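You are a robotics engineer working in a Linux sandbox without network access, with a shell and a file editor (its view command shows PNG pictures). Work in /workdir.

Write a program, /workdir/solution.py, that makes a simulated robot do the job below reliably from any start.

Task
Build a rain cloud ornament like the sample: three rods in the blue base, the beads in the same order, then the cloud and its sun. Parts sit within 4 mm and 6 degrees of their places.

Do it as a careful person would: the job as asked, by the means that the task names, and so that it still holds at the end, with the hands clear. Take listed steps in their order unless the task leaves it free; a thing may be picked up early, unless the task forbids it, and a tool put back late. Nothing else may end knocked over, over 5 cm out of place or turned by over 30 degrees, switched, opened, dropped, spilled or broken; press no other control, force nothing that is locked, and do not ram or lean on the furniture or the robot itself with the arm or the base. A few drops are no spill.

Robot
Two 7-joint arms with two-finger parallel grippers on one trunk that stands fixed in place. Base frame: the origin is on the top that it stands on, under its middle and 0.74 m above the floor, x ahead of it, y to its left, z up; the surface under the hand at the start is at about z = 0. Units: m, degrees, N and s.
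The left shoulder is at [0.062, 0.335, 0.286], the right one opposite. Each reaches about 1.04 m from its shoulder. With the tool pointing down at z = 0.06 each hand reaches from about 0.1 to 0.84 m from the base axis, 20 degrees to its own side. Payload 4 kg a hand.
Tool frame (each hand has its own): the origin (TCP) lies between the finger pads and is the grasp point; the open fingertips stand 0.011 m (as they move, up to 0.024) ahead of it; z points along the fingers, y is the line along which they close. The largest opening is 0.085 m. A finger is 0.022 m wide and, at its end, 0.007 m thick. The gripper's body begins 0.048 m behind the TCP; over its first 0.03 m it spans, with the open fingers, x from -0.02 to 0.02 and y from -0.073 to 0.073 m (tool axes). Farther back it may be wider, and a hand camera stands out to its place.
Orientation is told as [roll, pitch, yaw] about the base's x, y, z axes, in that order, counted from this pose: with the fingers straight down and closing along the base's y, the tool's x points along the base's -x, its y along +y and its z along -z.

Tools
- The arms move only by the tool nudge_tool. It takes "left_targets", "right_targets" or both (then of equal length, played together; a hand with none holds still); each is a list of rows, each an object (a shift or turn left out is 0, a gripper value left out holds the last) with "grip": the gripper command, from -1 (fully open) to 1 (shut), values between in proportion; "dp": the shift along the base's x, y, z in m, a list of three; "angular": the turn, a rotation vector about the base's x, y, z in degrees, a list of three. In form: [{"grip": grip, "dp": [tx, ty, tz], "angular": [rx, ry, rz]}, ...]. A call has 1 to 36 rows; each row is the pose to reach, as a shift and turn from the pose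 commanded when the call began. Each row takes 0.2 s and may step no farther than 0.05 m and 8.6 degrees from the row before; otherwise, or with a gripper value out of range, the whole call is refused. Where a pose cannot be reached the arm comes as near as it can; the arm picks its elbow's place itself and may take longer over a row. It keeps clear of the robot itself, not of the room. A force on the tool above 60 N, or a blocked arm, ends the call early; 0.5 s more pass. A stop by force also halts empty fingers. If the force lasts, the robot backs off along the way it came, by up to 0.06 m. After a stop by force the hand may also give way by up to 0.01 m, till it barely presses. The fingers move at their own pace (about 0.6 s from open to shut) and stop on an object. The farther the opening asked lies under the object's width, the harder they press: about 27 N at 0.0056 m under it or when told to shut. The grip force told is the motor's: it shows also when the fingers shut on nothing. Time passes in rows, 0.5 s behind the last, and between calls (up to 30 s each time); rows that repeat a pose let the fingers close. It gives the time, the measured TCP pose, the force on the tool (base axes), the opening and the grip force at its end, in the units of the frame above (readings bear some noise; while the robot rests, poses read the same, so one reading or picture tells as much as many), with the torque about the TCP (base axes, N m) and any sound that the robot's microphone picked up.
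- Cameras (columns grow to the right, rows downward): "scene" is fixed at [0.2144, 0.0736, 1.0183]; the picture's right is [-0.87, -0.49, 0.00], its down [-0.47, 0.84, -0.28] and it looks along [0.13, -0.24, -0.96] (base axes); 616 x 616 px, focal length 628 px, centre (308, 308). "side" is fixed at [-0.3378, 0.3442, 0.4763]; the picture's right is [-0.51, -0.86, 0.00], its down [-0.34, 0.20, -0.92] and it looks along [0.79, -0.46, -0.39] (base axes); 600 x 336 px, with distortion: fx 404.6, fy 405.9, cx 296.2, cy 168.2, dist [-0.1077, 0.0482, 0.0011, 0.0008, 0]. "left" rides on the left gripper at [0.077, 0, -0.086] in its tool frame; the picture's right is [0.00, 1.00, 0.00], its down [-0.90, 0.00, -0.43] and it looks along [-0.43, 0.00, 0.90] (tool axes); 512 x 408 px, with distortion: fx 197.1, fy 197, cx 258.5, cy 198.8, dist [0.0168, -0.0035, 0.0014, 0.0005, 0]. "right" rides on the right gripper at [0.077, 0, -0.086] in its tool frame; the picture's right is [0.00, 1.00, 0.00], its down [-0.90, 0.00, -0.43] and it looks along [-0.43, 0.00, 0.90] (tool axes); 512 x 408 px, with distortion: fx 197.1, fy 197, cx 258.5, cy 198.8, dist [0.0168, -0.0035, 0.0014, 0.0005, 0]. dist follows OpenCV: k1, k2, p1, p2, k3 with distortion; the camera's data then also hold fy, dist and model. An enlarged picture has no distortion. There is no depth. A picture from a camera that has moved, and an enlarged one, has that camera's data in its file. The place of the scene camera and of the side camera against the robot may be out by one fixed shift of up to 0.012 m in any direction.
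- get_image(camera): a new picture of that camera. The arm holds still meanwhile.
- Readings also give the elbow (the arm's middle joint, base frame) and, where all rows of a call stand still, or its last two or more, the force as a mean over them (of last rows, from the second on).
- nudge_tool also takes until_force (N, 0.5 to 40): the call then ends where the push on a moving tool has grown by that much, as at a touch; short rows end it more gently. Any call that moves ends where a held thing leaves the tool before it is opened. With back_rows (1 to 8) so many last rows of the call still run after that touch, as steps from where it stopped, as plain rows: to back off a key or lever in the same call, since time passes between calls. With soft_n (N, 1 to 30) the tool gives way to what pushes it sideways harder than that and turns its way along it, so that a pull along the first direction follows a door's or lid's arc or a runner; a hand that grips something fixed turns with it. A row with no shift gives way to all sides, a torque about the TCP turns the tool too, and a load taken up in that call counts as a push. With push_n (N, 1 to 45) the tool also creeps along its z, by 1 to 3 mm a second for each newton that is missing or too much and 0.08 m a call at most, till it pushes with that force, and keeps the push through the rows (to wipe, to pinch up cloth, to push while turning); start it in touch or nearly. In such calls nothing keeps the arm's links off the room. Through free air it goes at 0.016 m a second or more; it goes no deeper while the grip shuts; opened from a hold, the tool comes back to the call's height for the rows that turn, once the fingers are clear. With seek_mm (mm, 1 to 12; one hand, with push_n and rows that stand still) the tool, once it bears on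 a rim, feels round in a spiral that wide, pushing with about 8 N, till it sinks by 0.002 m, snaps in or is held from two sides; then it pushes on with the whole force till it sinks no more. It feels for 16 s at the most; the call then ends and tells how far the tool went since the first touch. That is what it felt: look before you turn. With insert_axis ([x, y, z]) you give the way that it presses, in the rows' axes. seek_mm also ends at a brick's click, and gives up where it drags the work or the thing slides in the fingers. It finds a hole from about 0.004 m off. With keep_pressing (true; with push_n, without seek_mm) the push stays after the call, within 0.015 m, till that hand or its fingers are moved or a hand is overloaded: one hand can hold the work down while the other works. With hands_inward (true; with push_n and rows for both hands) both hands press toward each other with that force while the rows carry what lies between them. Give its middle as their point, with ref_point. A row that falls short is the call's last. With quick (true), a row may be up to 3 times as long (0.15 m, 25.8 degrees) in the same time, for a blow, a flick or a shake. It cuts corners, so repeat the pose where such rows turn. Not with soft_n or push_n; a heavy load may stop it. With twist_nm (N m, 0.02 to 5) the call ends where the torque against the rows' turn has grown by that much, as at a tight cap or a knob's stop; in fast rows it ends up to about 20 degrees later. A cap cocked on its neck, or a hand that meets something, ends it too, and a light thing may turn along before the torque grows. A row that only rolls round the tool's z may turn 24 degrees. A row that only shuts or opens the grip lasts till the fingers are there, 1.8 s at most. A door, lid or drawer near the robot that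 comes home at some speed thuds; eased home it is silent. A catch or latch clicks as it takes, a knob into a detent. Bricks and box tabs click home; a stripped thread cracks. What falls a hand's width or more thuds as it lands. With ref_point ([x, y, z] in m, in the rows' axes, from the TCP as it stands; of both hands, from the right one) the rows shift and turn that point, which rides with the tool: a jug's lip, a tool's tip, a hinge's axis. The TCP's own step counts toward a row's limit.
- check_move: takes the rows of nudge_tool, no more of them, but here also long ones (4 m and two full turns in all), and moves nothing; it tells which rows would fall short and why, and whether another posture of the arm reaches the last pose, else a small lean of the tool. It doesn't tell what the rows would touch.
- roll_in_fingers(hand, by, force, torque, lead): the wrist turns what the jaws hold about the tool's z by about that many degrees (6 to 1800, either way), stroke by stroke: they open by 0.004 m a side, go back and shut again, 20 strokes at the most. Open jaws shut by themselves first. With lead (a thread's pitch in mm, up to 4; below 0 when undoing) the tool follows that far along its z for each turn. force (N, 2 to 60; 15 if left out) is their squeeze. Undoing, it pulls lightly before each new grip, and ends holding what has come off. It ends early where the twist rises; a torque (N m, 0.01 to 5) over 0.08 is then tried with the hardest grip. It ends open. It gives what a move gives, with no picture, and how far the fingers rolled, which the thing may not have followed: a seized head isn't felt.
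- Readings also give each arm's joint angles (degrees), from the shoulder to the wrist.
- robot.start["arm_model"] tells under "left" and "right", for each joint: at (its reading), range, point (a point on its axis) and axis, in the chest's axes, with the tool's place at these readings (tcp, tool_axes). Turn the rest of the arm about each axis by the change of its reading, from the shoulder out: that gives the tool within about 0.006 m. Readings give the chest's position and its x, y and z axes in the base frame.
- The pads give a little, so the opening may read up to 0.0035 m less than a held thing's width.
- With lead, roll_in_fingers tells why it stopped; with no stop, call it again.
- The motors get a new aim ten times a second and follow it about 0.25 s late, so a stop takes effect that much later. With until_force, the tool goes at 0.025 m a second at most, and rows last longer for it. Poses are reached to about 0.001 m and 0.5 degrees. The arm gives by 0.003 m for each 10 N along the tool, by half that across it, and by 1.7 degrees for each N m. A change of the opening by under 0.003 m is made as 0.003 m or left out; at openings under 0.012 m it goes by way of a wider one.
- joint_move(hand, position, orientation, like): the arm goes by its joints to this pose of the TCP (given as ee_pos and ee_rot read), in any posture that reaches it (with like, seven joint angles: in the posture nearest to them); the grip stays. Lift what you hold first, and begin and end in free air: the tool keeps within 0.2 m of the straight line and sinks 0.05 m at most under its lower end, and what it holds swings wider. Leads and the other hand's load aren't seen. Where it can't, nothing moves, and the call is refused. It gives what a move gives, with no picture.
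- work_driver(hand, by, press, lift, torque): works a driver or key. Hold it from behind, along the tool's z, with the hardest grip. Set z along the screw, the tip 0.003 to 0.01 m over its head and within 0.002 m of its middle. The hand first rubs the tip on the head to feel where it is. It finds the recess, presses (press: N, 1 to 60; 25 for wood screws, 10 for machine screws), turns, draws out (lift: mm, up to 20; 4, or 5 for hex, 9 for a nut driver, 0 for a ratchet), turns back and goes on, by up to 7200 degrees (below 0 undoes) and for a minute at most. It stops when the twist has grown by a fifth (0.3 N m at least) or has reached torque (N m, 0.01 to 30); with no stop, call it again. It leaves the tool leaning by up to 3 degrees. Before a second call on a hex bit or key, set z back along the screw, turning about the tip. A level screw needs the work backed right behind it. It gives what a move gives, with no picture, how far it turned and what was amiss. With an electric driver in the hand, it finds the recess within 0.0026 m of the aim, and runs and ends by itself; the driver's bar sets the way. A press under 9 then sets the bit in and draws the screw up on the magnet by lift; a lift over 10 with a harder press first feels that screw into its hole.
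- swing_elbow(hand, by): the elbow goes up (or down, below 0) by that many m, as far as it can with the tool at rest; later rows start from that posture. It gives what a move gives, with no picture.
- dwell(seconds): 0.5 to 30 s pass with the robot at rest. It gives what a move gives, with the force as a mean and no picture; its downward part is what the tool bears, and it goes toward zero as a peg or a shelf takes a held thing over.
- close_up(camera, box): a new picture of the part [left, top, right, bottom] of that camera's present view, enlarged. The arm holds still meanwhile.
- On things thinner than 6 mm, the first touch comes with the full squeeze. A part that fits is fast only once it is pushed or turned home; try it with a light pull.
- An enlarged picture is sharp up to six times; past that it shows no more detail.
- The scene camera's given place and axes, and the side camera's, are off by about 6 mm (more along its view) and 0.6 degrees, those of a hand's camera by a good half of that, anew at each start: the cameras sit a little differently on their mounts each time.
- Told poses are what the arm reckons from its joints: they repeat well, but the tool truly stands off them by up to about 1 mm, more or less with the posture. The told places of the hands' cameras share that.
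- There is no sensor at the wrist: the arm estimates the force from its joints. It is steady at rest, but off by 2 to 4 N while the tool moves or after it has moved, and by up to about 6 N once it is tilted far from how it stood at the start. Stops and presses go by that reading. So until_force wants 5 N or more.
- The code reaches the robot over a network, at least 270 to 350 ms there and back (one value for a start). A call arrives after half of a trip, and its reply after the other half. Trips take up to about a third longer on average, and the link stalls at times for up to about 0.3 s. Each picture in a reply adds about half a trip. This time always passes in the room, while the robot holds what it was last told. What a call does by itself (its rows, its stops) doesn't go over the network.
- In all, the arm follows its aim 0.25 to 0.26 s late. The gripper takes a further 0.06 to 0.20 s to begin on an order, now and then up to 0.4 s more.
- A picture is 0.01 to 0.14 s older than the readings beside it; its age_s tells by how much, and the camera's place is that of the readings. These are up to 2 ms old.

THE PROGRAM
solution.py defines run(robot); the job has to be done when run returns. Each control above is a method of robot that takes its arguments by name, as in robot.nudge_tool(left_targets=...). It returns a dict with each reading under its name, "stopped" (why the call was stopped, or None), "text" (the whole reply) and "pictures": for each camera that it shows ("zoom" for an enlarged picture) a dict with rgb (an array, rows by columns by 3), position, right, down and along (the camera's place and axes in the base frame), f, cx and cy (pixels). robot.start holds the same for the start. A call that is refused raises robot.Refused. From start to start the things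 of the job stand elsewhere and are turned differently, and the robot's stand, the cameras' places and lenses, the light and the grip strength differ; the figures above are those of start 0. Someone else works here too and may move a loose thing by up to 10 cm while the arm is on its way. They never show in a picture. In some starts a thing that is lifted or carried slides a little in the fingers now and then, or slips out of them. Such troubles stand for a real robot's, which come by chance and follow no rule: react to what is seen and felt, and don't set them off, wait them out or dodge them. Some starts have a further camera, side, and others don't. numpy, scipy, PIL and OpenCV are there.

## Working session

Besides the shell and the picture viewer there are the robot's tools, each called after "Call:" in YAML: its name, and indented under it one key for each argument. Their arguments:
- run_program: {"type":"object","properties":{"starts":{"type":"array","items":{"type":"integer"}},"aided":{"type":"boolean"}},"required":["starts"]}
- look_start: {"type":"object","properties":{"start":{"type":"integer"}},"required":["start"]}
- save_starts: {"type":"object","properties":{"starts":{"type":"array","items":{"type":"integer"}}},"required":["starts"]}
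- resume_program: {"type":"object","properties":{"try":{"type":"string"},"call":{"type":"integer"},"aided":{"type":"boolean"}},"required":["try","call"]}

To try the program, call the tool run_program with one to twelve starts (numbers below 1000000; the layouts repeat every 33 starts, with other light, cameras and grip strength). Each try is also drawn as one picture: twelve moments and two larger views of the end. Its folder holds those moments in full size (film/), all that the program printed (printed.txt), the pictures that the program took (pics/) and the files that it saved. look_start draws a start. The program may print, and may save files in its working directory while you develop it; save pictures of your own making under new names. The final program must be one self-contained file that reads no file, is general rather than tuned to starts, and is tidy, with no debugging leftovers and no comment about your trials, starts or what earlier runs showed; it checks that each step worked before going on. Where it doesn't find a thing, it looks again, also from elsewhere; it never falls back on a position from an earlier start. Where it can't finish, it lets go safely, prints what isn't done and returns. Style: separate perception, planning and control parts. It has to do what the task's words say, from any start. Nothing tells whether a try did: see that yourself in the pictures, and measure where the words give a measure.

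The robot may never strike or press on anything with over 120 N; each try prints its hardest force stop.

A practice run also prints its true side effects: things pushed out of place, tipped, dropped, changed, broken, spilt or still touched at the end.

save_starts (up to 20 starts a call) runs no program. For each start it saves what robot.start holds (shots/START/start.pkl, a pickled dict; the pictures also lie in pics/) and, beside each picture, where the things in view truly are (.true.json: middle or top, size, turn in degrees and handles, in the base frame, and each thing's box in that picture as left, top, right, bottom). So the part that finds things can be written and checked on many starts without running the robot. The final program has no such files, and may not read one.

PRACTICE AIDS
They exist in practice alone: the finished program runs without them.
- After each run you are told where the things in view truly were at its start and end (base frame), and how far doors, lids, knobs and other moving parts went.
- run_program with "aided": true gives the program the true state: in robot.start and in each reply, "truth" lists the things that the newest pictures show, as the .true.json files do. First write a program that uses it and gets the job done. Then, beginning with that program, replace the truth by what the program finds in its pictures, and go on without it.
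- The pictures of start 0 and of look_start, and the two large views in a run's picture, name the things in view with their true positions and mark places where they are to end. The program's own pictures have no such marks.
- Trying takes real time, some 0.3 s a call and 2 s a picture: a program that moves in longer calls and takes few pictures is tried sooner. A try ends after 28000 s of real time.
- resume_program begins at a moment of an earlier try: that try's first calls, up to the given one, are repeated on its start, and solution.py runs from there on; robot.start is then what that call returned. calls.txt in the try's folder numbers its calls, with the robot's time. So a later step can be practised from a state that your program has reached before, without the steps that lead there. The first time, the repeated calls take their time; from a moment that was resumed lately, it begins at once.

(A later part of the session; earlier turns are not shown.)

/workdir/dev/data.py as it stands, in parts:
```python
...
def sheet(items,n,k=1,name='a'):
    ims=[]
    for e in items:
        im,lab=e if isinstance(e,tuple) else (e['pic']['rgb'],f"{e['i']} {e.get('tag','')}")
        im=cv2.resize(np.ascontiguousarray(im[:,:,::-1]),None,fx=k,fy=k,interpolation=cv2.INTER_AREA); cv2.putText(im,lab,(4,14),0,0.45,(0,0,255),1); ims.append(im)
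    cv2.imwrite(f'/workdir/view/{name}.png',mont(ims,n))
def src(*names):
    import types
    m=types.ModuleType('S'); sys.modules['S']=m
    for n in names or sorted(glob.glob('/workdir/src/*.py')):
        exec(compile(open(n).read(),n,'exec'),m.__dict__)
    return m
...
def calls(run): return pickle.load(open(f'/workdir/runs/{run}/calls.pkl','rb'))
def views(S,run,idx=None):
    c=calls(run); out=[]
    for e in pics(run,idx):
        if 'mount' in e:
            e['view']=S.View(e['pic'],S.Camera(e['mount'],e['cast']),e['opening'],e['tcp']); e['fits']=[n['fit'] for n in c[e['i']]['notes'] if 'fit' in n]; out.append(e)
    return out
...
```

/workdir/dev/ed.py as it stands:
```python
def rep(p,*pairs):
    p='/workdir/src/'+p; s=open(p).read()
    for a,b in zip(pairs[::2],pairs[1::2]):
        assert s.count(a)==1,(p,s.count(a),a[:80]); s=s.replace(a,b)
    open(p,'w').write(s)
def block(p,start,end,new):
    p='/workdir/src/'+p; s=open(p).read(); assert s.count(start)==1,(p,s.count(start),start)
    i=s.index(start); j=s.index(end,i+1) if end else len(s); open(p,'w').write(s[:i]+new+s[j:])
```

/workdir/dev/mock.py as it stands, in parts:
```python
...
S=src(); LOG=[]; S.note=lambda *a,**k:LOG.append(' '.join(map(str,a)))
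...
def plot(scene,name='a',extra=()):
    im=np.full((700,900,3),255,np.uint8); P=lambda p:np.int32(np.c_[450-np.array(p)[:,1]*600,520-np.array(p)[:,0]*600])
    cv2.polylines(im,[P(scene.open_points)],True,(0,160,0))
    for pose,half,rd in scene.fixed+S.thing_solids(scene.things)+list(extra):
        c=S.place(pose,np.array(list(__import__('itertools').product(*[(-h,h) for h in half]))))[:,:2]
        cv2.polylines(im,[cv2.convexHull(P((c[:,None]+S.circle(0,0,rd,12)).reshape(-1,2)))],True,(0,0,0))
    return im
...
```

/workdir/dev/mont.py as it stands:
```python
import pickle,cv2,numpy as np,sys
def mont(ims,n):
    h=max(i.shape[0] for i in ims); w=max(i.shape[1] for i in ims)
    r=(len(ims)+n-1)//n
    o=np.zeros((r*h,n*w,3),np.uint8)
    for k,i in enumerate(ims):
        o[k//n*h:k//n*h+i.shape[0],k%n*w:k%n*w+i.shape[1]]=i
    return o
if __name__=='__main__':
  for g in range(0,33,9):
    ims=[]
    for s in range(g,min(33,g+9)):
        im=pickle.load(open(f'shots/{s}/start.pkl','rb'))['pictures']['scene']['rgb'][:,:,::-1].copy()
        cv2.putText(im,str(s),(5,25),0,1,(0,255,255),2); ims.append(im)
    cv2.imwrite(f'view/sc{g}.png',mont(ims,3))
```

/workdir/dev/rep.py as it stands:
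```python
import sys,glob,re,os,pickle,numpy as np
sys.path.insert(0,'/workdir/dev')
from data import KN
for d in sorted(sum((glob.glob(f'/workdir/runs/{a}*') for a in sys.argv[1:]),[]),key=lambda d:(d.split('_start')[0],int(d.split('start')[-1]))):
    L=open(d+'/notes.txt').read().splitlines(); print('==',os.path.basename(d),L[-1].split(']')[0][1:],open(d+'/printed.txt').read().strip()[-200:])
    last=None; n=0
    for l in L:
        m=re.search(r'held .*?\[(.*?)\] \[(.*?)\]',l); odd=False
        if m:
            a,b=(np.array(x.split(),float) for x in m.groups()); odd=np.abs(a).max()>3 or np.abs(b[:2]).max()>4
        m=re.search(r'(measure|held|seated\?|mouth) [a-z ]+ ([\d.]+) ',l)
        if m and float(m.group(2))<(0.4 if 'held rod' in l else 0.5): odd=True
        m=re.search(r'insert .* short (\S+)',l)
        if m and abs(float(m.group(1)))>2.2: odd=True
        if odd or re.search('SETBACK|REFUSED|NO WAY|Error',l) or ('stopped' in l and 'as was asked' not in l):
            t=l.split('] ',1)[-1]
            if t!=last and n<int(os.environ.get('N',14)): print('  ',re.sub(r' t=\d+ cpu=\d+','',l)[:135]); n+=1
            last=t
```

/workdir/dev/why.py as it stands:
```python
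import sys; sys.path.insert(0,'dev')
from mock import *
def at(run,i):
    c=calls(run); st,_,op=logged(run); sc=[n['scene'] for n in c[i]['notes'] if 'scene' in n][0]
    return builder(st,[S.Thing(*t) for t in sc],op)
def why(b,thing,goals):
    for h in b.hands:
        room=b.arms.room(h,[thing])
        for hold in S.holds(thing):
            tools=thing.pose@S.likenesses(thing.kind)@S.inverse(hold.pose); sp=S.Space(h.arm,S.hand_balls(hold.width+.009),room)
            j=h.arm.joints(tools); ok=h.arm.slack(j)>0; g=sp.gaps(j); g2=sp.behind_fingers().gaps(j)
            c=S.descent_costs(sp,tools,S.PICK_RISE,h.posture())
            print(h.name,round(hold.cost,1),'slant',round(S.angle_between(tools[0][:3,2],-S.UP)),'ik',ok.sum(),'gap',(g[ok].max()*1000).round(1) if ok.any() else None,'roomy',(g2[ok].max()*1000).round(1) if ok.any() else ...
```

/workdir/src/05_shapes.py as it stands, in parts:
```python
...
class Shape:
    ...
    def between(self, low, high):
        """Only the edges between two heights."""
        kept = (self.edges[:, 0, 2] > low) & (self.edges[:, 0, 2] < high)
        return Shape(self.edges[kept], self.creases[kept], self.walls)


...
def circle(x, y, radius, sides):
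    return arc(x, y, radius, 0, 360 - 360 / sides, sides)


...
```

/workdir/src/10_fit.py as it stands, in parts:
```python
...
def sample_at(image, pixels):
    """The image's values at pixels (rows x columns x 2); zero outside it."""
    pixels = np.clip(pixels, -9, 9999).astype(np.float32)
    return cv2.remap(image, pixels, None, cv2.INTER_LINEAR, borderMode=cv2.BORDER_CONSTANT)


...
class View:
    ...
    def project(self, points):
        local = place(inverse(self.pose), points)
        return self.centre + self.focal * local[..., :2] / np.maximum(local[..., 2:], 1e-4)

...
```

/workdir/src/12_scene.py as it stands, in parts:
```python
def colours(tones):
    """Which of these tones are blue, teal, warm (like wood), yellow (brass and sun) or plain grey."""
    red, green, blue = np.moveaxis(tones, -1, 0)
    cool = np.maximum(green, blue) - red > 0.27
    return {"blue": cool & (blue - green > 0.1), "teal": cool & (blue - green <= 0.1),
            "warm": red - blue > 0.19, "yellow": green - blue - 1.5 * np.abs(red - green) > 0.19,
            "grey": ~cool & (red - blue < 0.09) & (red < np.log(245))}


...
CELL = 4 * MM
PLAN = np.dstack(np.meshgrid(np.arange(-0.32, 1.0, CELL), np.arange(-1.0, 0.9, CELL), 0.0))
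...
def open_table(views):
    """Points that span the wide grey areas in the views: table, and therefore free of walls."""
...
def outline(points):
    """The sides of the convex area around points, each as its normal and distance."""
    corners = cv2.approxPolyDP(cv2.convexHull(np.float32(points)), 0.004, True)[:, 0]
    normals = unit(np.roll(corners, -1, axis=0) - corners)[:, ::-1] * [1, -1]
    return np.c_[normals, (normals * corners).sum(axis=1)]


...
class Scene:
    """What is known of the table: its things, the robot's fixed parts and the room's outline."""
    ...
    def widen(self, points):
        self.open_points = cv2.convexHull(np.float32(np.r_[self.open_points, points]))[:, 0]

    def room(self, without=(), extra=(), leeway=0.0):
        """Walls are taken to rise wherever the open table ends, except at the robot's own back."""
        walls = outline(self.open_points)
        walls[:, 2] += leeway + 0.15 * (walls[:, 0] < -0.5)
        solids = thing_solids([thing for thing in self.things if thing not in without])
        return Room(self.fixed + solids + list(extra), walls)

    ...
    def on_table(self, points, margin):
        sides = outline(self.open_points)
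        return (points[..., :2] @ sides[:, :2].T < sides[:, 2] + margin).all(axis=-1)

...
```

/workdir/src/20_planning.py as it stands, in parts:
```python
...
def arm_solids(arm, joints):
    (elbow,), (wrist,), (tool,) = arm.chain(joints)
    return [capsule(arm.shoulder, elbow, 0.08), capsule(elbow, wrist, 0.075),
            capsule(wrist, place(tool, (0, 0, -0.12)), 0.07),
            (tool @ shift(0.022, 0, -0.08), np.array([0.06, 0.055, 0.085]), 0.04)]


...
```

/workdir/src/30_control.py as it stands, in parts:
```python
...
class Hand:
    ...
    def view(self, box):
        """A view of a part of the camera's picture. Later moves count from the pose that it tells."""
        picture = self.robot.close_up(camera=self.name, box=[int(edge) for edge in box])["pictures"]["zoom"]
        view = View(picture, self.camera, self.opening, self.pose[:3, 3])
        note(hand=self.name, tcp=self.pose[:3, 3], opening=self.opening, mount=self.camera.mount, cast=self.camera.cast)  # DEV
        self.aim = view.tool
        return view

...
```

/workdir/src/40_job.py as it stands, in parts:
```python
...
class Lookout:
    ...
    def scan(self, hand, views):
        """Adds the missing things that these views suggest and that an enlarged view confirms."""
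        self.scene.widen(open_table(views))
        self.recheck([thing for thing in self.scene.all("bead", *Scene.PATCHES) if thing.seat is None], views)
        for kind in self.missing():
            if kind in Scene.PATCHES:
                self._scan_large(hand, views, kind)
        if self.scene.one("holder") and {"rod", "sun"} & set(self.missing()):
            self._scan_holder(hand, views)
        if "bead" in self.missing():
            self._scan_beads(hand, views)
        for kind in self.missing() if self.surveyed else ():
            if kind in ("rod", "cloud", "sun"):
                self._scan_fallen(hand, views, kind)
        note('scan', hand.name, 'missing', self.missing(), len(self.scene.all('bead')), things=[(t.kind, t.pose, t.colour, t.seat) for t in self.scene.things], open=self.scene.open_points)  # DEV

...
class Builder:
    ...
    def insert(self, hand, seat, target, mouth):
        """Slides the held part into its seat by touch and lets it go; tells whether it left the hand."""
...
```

```bash
cd /workdir && N=9 python dev/rep.py 016 | grep -v "seated? [a-z ]* 0.[34]"
```

```text
== 016_start3 358 t=661 cpu=42 The ornament is built.
   [354] seated? blue bead 0.2 34 [ 0.6 -1.3 -1.5] [-0.3  0.2  0.1]
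== 016_start7 355 t=627 cpu=49 The ornament is built.
== 016_start16 452 t=835 cpu=111 The ornament is built.
   [134] measure teal bead 0.01 73 [-4.7 -0.8  0.1] z 0.0 lean 0
   [134] SETBACK the teal bead is not where it was
   [167] stopped joint_move stopped (right hand): the held thing left the tool; the commanded pose is now the measured one
   [167] SETBACK the right arm did not get through
   [170] seated? blue bead 0.11 63 [2.8 0.6 2.5] [0.  0.3 0. ]
   [172] seated? blue bead 0.08 72 [-4.2  2.1 -0.5] [-0.5  0.  -0. ]
   [186] stopped nudge_tool stopped in row 4 (left hand): the held thing left the tool; the commanded pose is now the measured one
   [186] SETBACK the blue bead did not come along
   [199] stopped joint_move stopped (left hand): the held thing left the tool; the commanded pose is now the measured one
== 016_start18 349 t=607 cpu=42 The ornament is built.
== 016_start20 360 t=634 cpu=46 The ornament is built.
   [326] held cloud 0.71 85 [-0.6  0.1  3.2] [-0.1 -3.6  0. ] w 0.0145
== 016_start21 390 t=622 cpu=46 The ornament is built.
   [73] insert rod lift 0 depth -4.1 short 28.1 False
   [79] held rod 0.41 60 [ 4.2 -0.  10.1] [-0.1  2.2  0. ] w 0.0055
   [83] insert rod lift 0 depth 5.0 short 19.0 False
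   [89] held rod 0.43 60 [ 1.2  0.  -4.7] [-0.1  0.7  0. ] w 0.0055
   [94] insert rod lift 0 depth 20.7 short 3.3 False
   [153] held teal bead 0.86 66 [-0.7  1.3 -2.2] [-8.3  0.6  2.4] w 0.0229
== 016_start22 427 t=858 cpu=258 Not done: sun (the sun is out of the hands' reach)
   [310] held blue bead 0.78 70 [ 3.4  0.  -1.6] [-0.6  0.2 -0.3] w 0.0231
   [348] stopped joint_move stopped (right hand): the held thing left the tool; the commanded pose is now the measured one
   [348] SETBACK the right arm did not get through
   [351] seated? sun 0.09 207 [-1.4  1.3  0.5] [-0.6 -0.4 -0.1]
   [356] seated? sun 0.03 225 [ 0.2 -1.6  0.5] [-0.5 -0.1  0.3]
   [366] SETBACK the sun is out of the hands' reach
== 016_start23 349 t=601 cpu=43 The ornament is built.
   [150] held blue bead 0.83 69 [ 3.6  0.6 -1.4] [-3.7  2.   2.7] w 0.0232
== 016_start24 370 t=603 cpu=49 The ornament is built.
   [33] stopped joint_move stopped (left hand): the arm was blocked (hand on something outside); the commanded pose is now the measured on
   [219] held white bead 0.85 72 [-0.4 -0.7 -1.6] [ 4.8 -0.   2.2] w 0.024
   [276] stopped joint_move stopped (left hand): the force on the tool passed its limit at 60 N (the readings are from after the stop); th
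   [276] SETBACK the left arm did not get through
   [278] stopped joint_move stopped (left hand): the force on the tool passed its limit at 60 N (the readings are from after the stop); th
   [278] SETBACK the left arm did not get through
   [280] stopped joint_move stopped (left hand): the force on the tool passed its limit at 60 N (the readings are from after the stop); th
   [280] SETBACK the left arm did not get through
   [282] stopped joint_move stopped (left hand): the force on the tool passed its limit at 60 N (the readings are from after the stop); th
== 016_start32 477 t=952 cpu=296 The ornament is built.
   [146] SETBACK the fingers did not close on the blue bead
   [303] SETBACK the white bead is out of the hands' reach
   [388] held blue bead 0.84 68 [-0.  -0.5  1.7] [-0.9 18.   3.7] w 0.0228
   [401] SETBACK the blue bead can't be brought to its place as it is held
   [404] seated? blue bead 0.13 66 [ 2.3 -1.6  3.6] [1.2 0.6 0. ]
   [406] seated? blue bead 0.05 71 [-2.8  0.7  2.3] [ 0.2 -0.4  0. ]
   [445] mouth rod 0.49 38 [ 0.3 -0.1 -0.  -0.3  0.2 -0.  -0.1  0.1  0. ]
```

```bash
cd /workdir && cat > /tmp/t.py <<'E'
import sys,time; sys.path.insert(0,'dev')
from why import *
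r='016_start24'; c=calls(r)
for i in list(range(0,37))+list(range(270,290)):
    x=c[i]
    if x['name'] in('joint_move','start') or x['reply'].get('stopped'):
        h=x['args'].get('hand','left'); R=x['reply']; print(i,h,np.round(x['args'].get('position',0),2),np.round(x['args'].get('like',0)),'->',np.round(R.get(h+'_ee_pos',0),2),np.round(R.get(h+'_joint angles',0)),R.get(h+'_wrist_force'),(R.get('stopped') or '')[20:60])
b=at(r,276); b.scene.open_points=[n for x in c[:276] for n in x['notes'] if 'open' in n][-1]['open']; h=b.hands[0]
im=plot(b.scene,extra=S.arm_solids(h.arm,np.array(c[276]['reply']['left_joint angles']))+S.arm_solids(h.arm,np.array(c[33]['reply']['left_joint angles']))); cv2.imwrite('view/a.png',im)
print(c[276]['reply']['text'][:600])
E
python /tmp/t.py
```

```text
0 left 0 0 -> [0.46 0.06 0.27] [ 21.  26. -20.  80.   9.  75. 138.] [0.0, 0.0, 0.0] 
5 left [0.36 0.13 0.44] [ 34.   7.  -0.  75.   0.  98. 146.] -> [0.36 0.13 0.44] [ 30.   7.  -4.  75.   1.  98. 146.] [0.7, 1.7, 0.2] 
6 left [0.28 0.18 0.48] [ 34.  -5.   0.  80.   0. 105.   0.] -> [0.28 0.18 0.48] [ 29.  -5.  -4.  80.  -0. 105.   1.] [0.2, -0.3, -0.2] 
10 right [ 0.36 -0.28  0.44] [  9.  -1.   0.  83.  -0.  98. 163.] -> [ 0.36 -0.28  0.44] [ 20.  -1.  11.  83.   0.  98. 163.] [-0.5, 0.9, -1.1] 
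11 right [ 0.34 -0.28  0.46] [  9.  -3.   0.  81.  -0. 101.  82.] -> [ 0.34 -0.28  0.46] [ 18.  -3.   8.  82.   1. 101.  81.] [1.3, -0.1, -0.9] 
12 right [ 0.32 -0.29  0.48] [  9.  -5.   0.  80.   0. 105.   0.] -> [ 0.32 -0.29  0.48] [ 12.  -5.   3.  80.   0. 105.  -0.] [0.0, 0.5, -0.8] 
30 left [0.06 0.03 0.45] [90. -5.  0. 85.  0. 95.  0.] -> [0.06 0.03 0.45] [84. -5. -5. 85. -0. 95.  1.] [2.3, 1.2, 0.5] 
33 left [0.39 0.39 0.46] [-10.  -5.   0.  85.   0.  88.   0.] -> [0.39 0.31 0.45] [-1. -8. -6. 88.  2. 85. -3.] [1.9, -0.9, 1.0]  the arm was blocked (hand on something 
34 right [ 0.06 -0.03  0.45] [90. -5.  0. 85.  0. 95.  0.] -> [ 0.06 -0.03  0.45] [81. -5. -8. 85. -1. 95.  2.] [0.3, 0.4, -0.7] 
274 right [ 0.5  -0.3   0.44] [ 4. 12.  0. 69. -1. 91. -6.] -> [ 0.5  -0.3   0.44] [ 4. 12.  0. 69. -1. 91. -6.] [-0.3, 2.8, -0.2] 
275 right [ 0.32 -0.48  0.66] [-30.  -8.   0.  50.   0. 110.   0.] -> [ 0.32 -0.48  0.66] [-30.  -8.   0.  50.   0. 110.  -0.] [0.4, 0.5, 0.2] 
276 left [0.52 0.07 0.43] [32. 19.  0. 63.  3. 83.  1.] -> [0.35 0.39 0.66] [-10. -12.  -1.  57.   2. 104.  -0.] [-1.9, 1.5, -0.6]  the force on the tool passed its limit 
278 left [0.52 0.06 0.43] [32. 18.  0. 64.  2. 82.  1.] -> [0.38 0.36 0.65] [ -8. -11.  -4.  60.   3.  99.  -1.] [-1.0, -0.7, 0.0]  the force on the tool passed its limit 
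280 left [0.51 0.03 0.42] [35. 19.  0. 65.  3. 80.  0.] -> [0.39 0.34 0.64] [ -7. -10.  -6.  60.   3.  98.  -1.] [-0.4, -0.8, -1.7]  the force on the tool passed its limit 
282 left [0.5  0.02 0.41] [37. 20.  0. 66.  3. 79. -0.] -> [0.42 0.31 0.62] [ -4.  -7. -10.  61.   4.  95.  -3.] [-0.5, 1.5, 0.0]  the force on the tool passed its limit 
284 left [ 0.49 -0.01  0.39] [40. 21.  0. 66.  4. 78. -1.] -> [ 0.49 -0.01  0.39] [39. 21. -1. 66.  4. 77. -1.] [2.3, 1.6, 0.7] 
285 left [ 0.26 -0.22  0.09] [71. 49. -0. 71.  1. 60.  4.] -> [ 0.26 -0.22  0.09] [70. 50. -1. 71.  2. 60.  3.] [1.9, 0.2, 0.7] 
clock: 441.1
left_ee_pos: [0.349, 0.3858, 0.6579]
left_ee_rot: [-1.7, 31.9, -169.7]
left_wrist_force: [-1.9, 1.5, -0.6]
left_moment: [-0.27, -0.4, -0.13]
left_grip_width: 0.0416
left_gripper_force: 0.0
left_joint angles: [-10.4, -12.3, -1.1, 56.9, 2.1, 103.5, -0.5]
left_elbow: [-0.029, 0.319, 0.697]
right_ee_pos: [0.3177, -0.4791, 0.6629]
right_ee_rot: [0.1, 27.9, 149.9]
right_wrist_force: [-0.7, 0.7, 0.1]
right_moment: [0.03, -0.21, -0.23]
right_grip_width: 0.0332
right_gripper_force: 0.1
right_joint angles: [-29.5, -7.9, 0.4, 49.8, 0.3, 110.1, -0.1]
right_elbow: [0.0069, -0.3059, 0.7029]
che
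```

View /workdir/view/a.png

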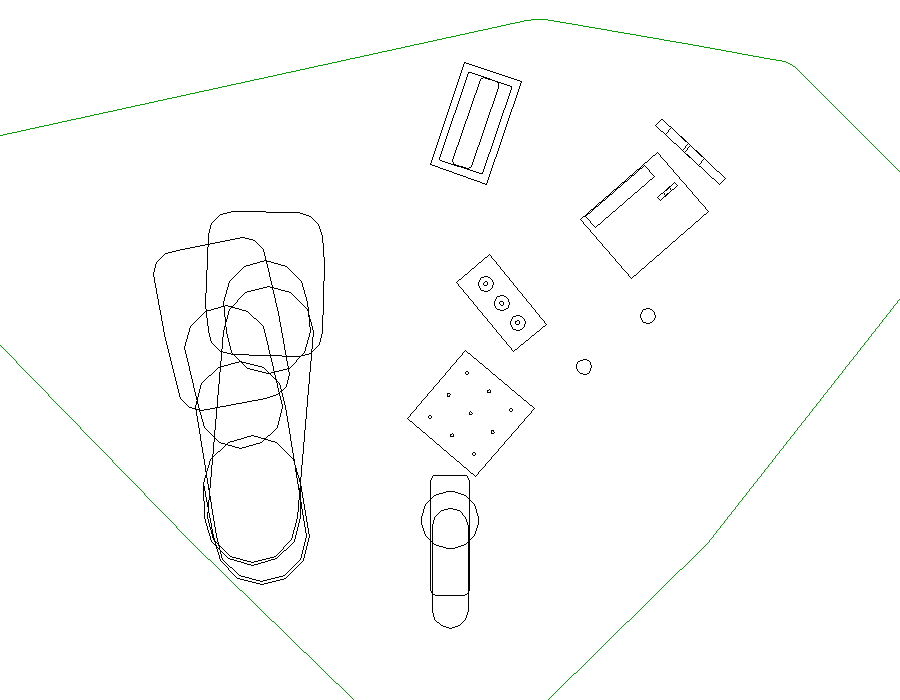

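View /workdir/runs/016_start24/film.png

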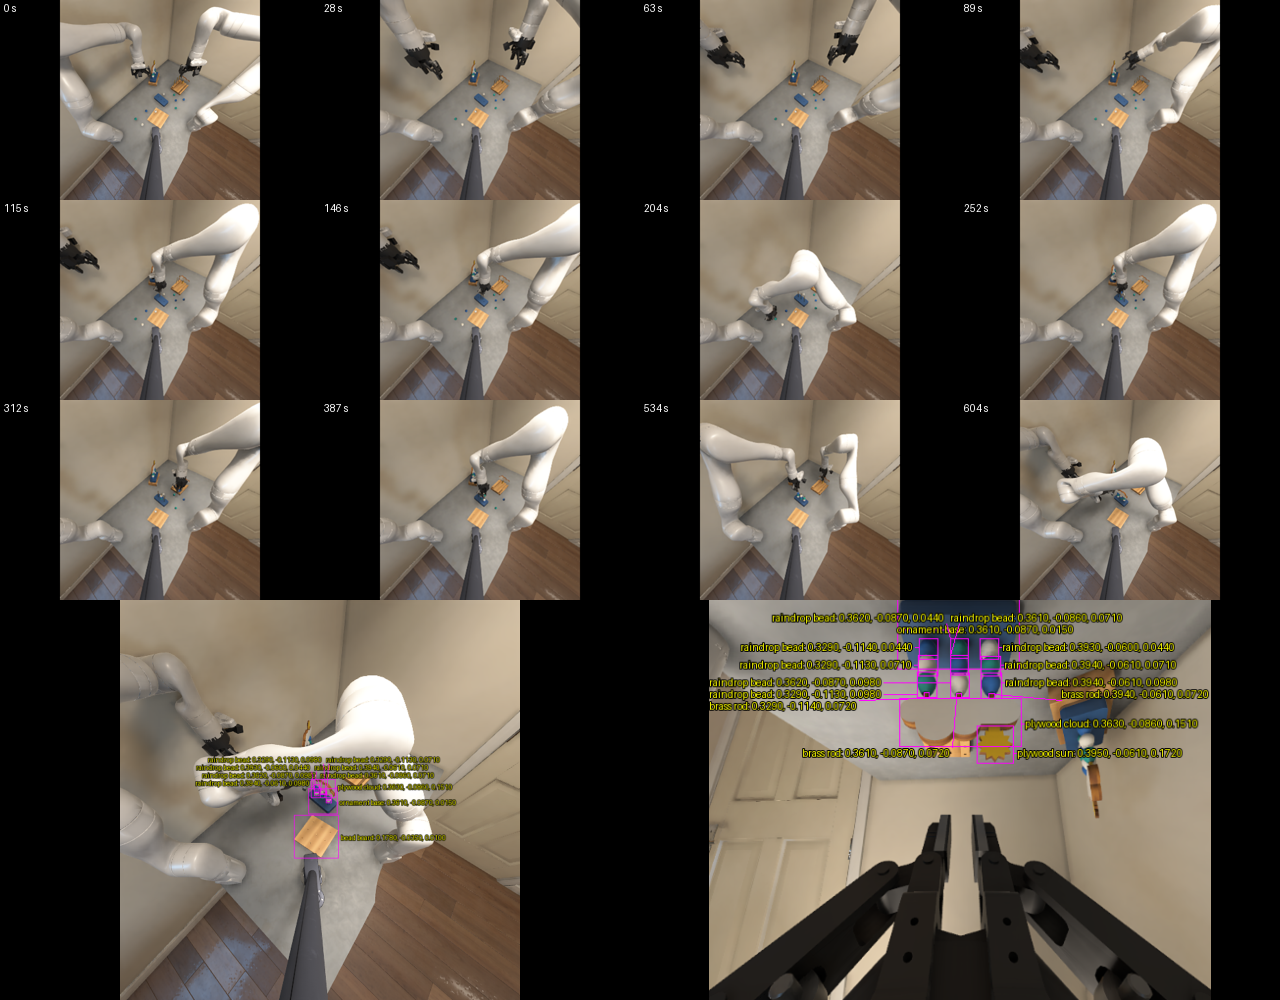

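```bash
cd /workdir && cat > /tmp/t.py <<'E'
import sys,time; sys.path.insert(0,'dev')
from data import *
S=src(); r='016_start24'; c=calls(r); items=[]; it2=[]
for e in views(S,r,range(0,44)):
    b=c[e['i']]['args']['box']
    if b[1]==0 and b[3]==216:
        v=e['view']; im=e['pic']['rgb'].copy(); g=S.colours(np.log(v.rgb+8)-v.camera.cast)['grey']; m=im.copy(); m[g]=m[g]*0.5+(0,120,0)
        items+=[(im,f"{e['i']} {e['hand']} {e['cast'].round(2)}")]; it2+=[(m,'')]
sheet(items[:6]+it2[:6]+items[6:12]+[(items[0][0]*0,'')]*(12-len(items))+it2[6:12],6,0.5)
E
python /tmp/t.py
```

```text
(no output)
```

View /workdir/view/a.png

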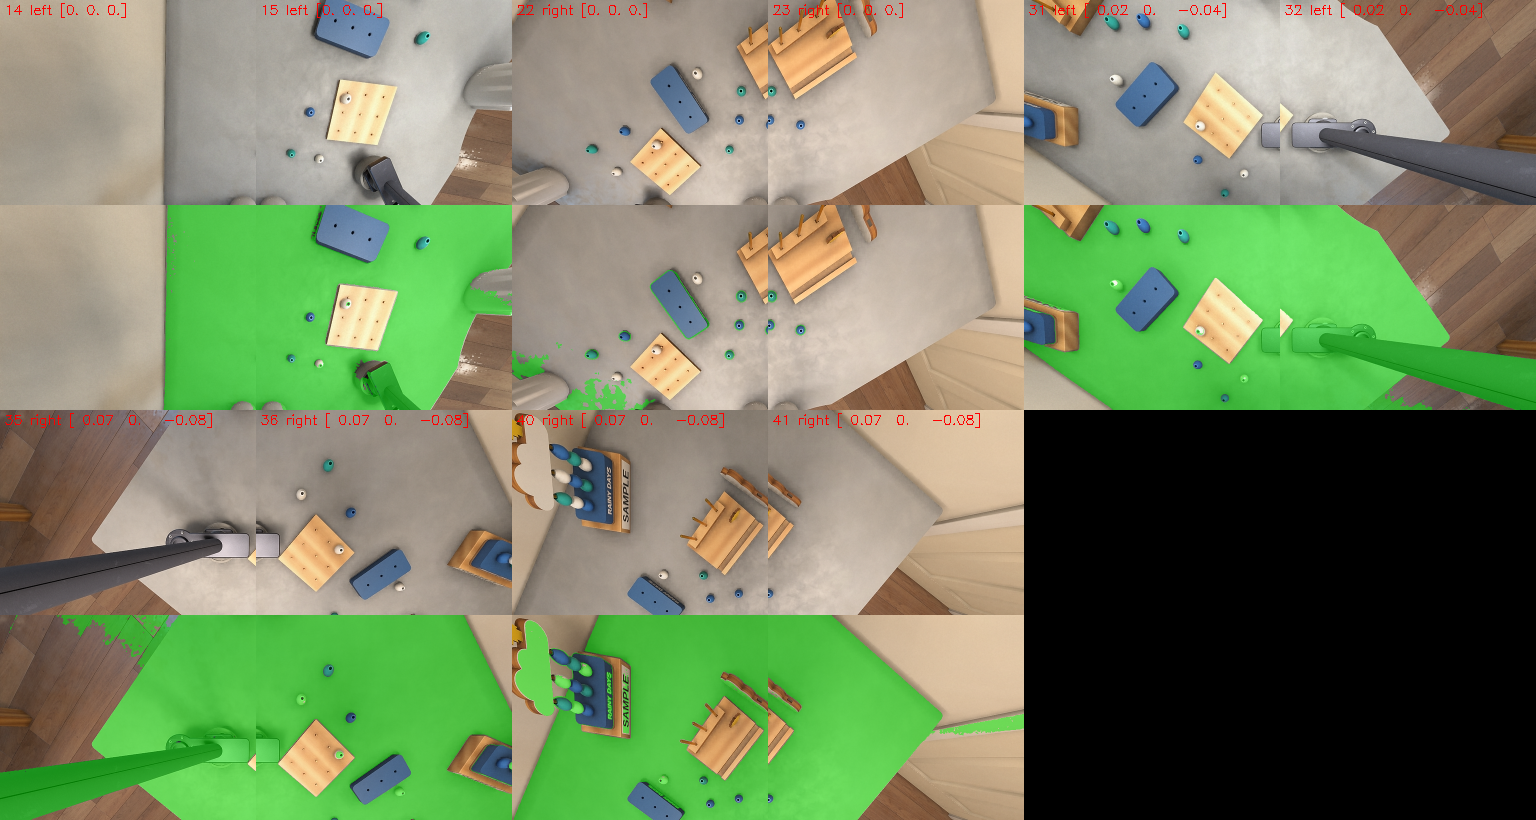

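```bash
cd /workdir && python - <<'E'
import sys; sys.path.insert(0,'dev')
from ed import *
block('12_scene.py','def open_table','def outline(','''def open_table(view, known):
    """Points that span the grey area in a view that joins known points of the table without an edge between."""
    smooth = colours(np.log(view.rgb + 8) - view.camera.cast)["grey"]
    shade = cv2.GaussianBlur(np.log(view.rgb + 8), (0, 0), 1.2)
    smooth &= cv2.morphologyEx(shade, cv2.MORPH_GRADIENT, np.ones((5, 5))).max(axis=2) < 0.06
    regions = np.float32(ndimage.label(ndimage.binary_erosion(smooth, iterations=4))[0])
    seeds = np.int32(sample_at(regions, view.project(known[None])))
    table = np.flatnonzero(np.bincount(seeds.ravel())[1:] > 20) + 1
    margin = 0.035
    core = ndimage.distance_transform_edt(np.isin(sample_at(regions, view.project(PLAN)), table)) * CELL > margin
    if not core.any():
        return np.empty((0, 2))
    return (cv2.convexHull(np.float32(PLAN[core][:, :2])) + circle(0, 0, margin + 2 * CELL, 24)).reshape(-1, 2)


''')
E
cat > dev/t_open.py <<'E'
import sys,time; sys.path.insert(0,'/workdir/dev')
from data import *
S=src(); items=[]; col=S.colours
P=lambda p:np.int32(np.c_[130-np.array(p)[:,1]*135,150-np.array(p)[:,0]*135])
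for d in sorted(sum((glob.glob(f'/workdir/runs/{a}*') for a in sys.argv[1:]),[])):
    r=os.path.basename(d); c=calls(r); st=c[0]['reply']; im=np.full((200,260,3),255,np.uint8)
    V=views(S,r,[i for i,x in enumerate(c) if x['name']=='close_up' and x['args']['box'][1]==0 and x['args']['box'][3]==216 and x['args']['box'][0] in(0,240)])
    cast={e['hand']:e['cast'] for e in V}
    for e in V: e['view'].camera.cast=cast[e['hand']]
    cv2.polylines(im,[P([n for x in c for n in x['notes'] if 'open' in n][-1]['open'])],True,(0,0,255))
    for loose,cl in ((1,(255,0,0)),(0,(0,170,0))):
        S.colours=(lambda t:dict(grey=np.ones(t.shape[:2],bool))) if loose else col
        sc=S.Scene([],np.vstack([S.circle(.062,s*.335,.14,16) for s in(1,-1)]+[S.circle(*st[h+'_ee_pos'][:2],.05,16) for h in('left','right')]))
        known=S.PLAN[::3,::3]; known=known[sc.on_table(known,-0.06)]
        for e in V: sc.widen(S.open_table(e['view'],known))
        cv2.polylines(im,[P(sc.open_points)],True,cl)
    items.append((im,r))
sheet(items,6)
E
time python dev/t_open.py 010 011 015 016
```

```text
real	3m7.134s
user	2m34.524s
sys	0m9.678s
```

View /workdir/view/a.png

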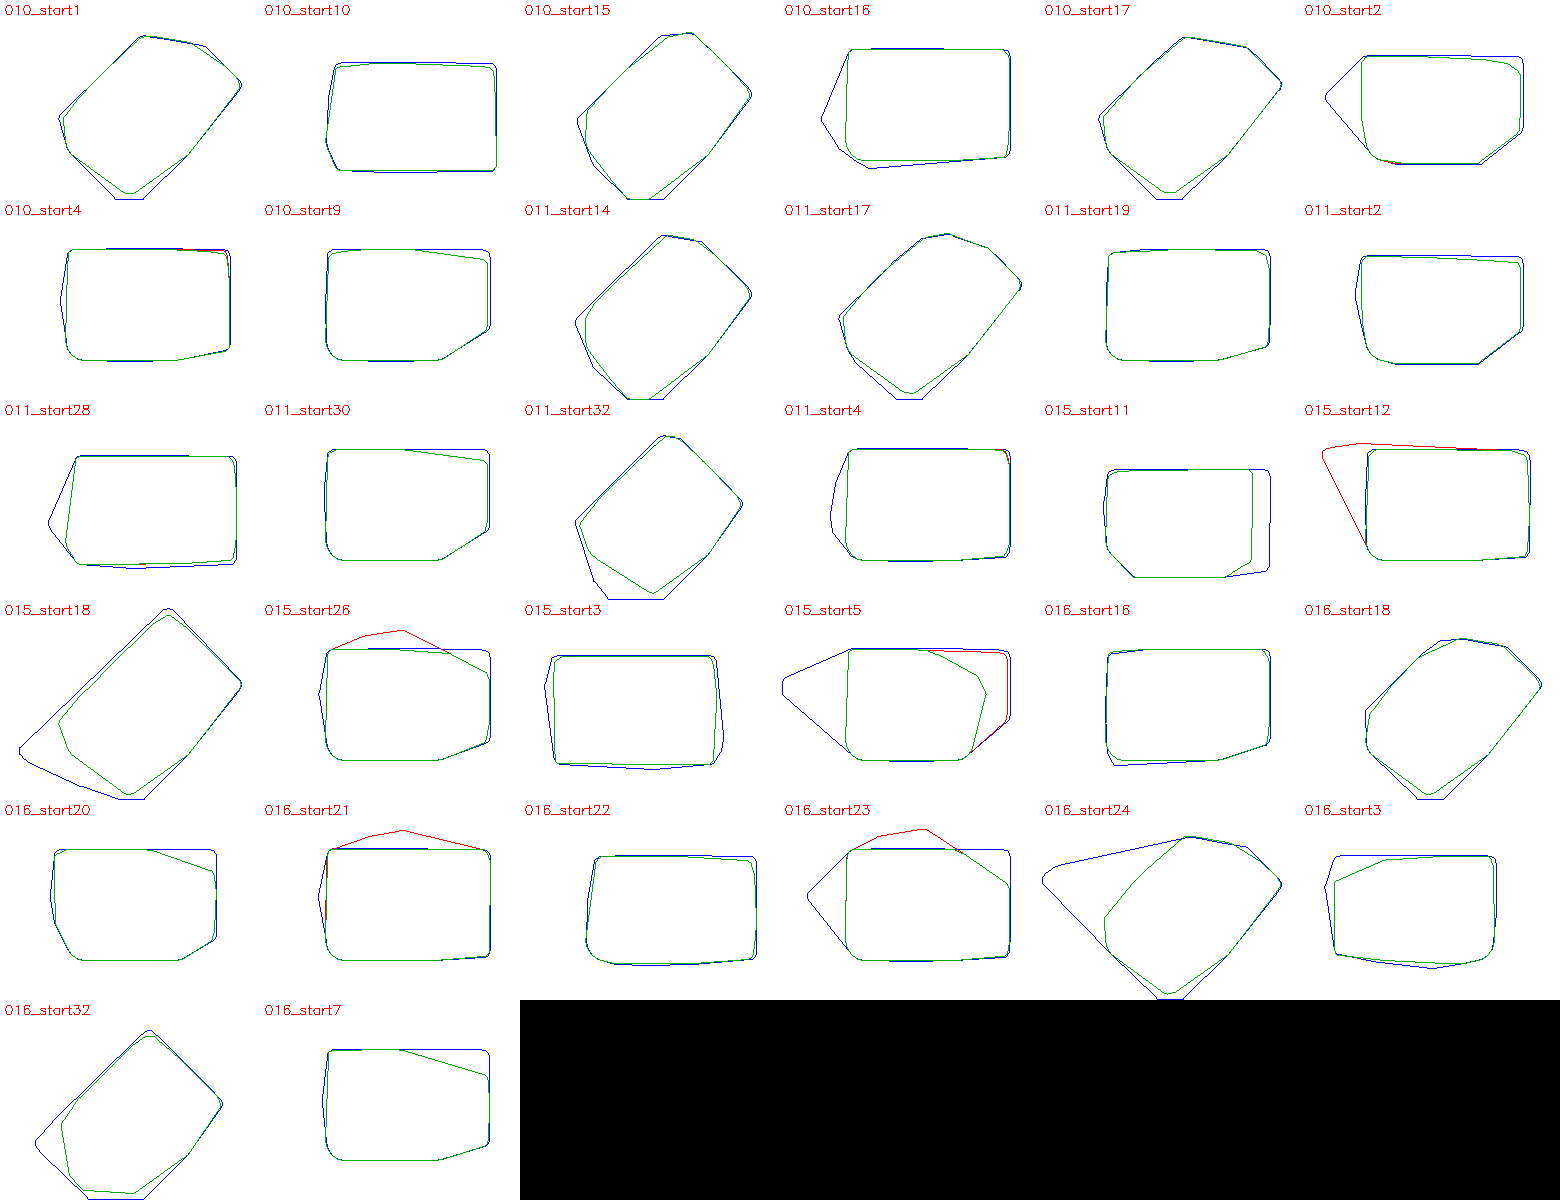

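```bash
cd /workdir && python - <<'E'
import sys; sys.path.insert(0,'dev')
from ed import *
block('12_scene.py','def open_table','def outline(','''def open_table(view, known):
    """Points that span the grey area in a view that joins known points of the table with no edge between."""
    tones = cv2.GaussianBlur(np.log(view.rgb + 8), (0, 0), 1.2) - view.camera.cast
    even = cv2.morphologyEx(tones, cv2.MORPH_GRADIENT, np.ones((5, 5))).max(axis=2) < 0.06
    grey = colours(cv2.blur(tones, (7, 7)))["grey"]
    regions = np.float32(ndimage.label(ndimage.binary_erosion(even & grey, iterations=4))[0])
    seeds = np.bincount(np.int32(sample_at(regions, view.project(known[None]))[0]))
    table = np.isin(sample_at(regions, view.project(PLAN)), np.flatnonzero(seeds[1:] > 20) + 1)
    margin = 0.035
    core = ndimage.distance_transform_edt(table) * CELL > margin
    if not core.any():
        return np.empty((0, 2))
    return (cv2.convexHull(np.float32(PLAN[core][:, :2])) + circle(0, 0, margin + 2 * CELL, 24)).reshape(-1, 2)


''')
rep('12_scene.py','''    def room(self, without=()''','''    def map_table(self, views):
        """Widens the open area by what these views show of the table."""
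        cells = PLAN[::3, ::3]
        for view in views * 2:
            self.widen(open_table(view, cells[self.on_table(cells, -0.04)]))

    def room(self, without=()''','(red - blue < 0.09)','(red - blue < 0.1)')
rep('40_job.py','self.scene.widen(open_table(views))','self.scene.map_table(views)')
s=open('dev/t_open.py').read().replace("        known=S.PLAN[::3,::3]; known=known[sc.on_table(known,-0.06)]\n        for e in V: sc.widen(S.open_table(e['view'],known))","        for k in range(0,len(V),2):\n            sc.map_table([e['view'] for e in V[k:k+2]])\n            if k==10: cv2.polylines(im,[P(sc.open_points)],True,(255,0,0))").replace("((1,(255,0,0)),(0,(0,170,0)))","((0,(0,170,0)),)")
open('dev/t_open.py','w').write(s)
E
time python dev/t_open.py 010 011 015 016
```

```text
real	3m16.616s
user	2m51.395s
sys	0m9.866s
```

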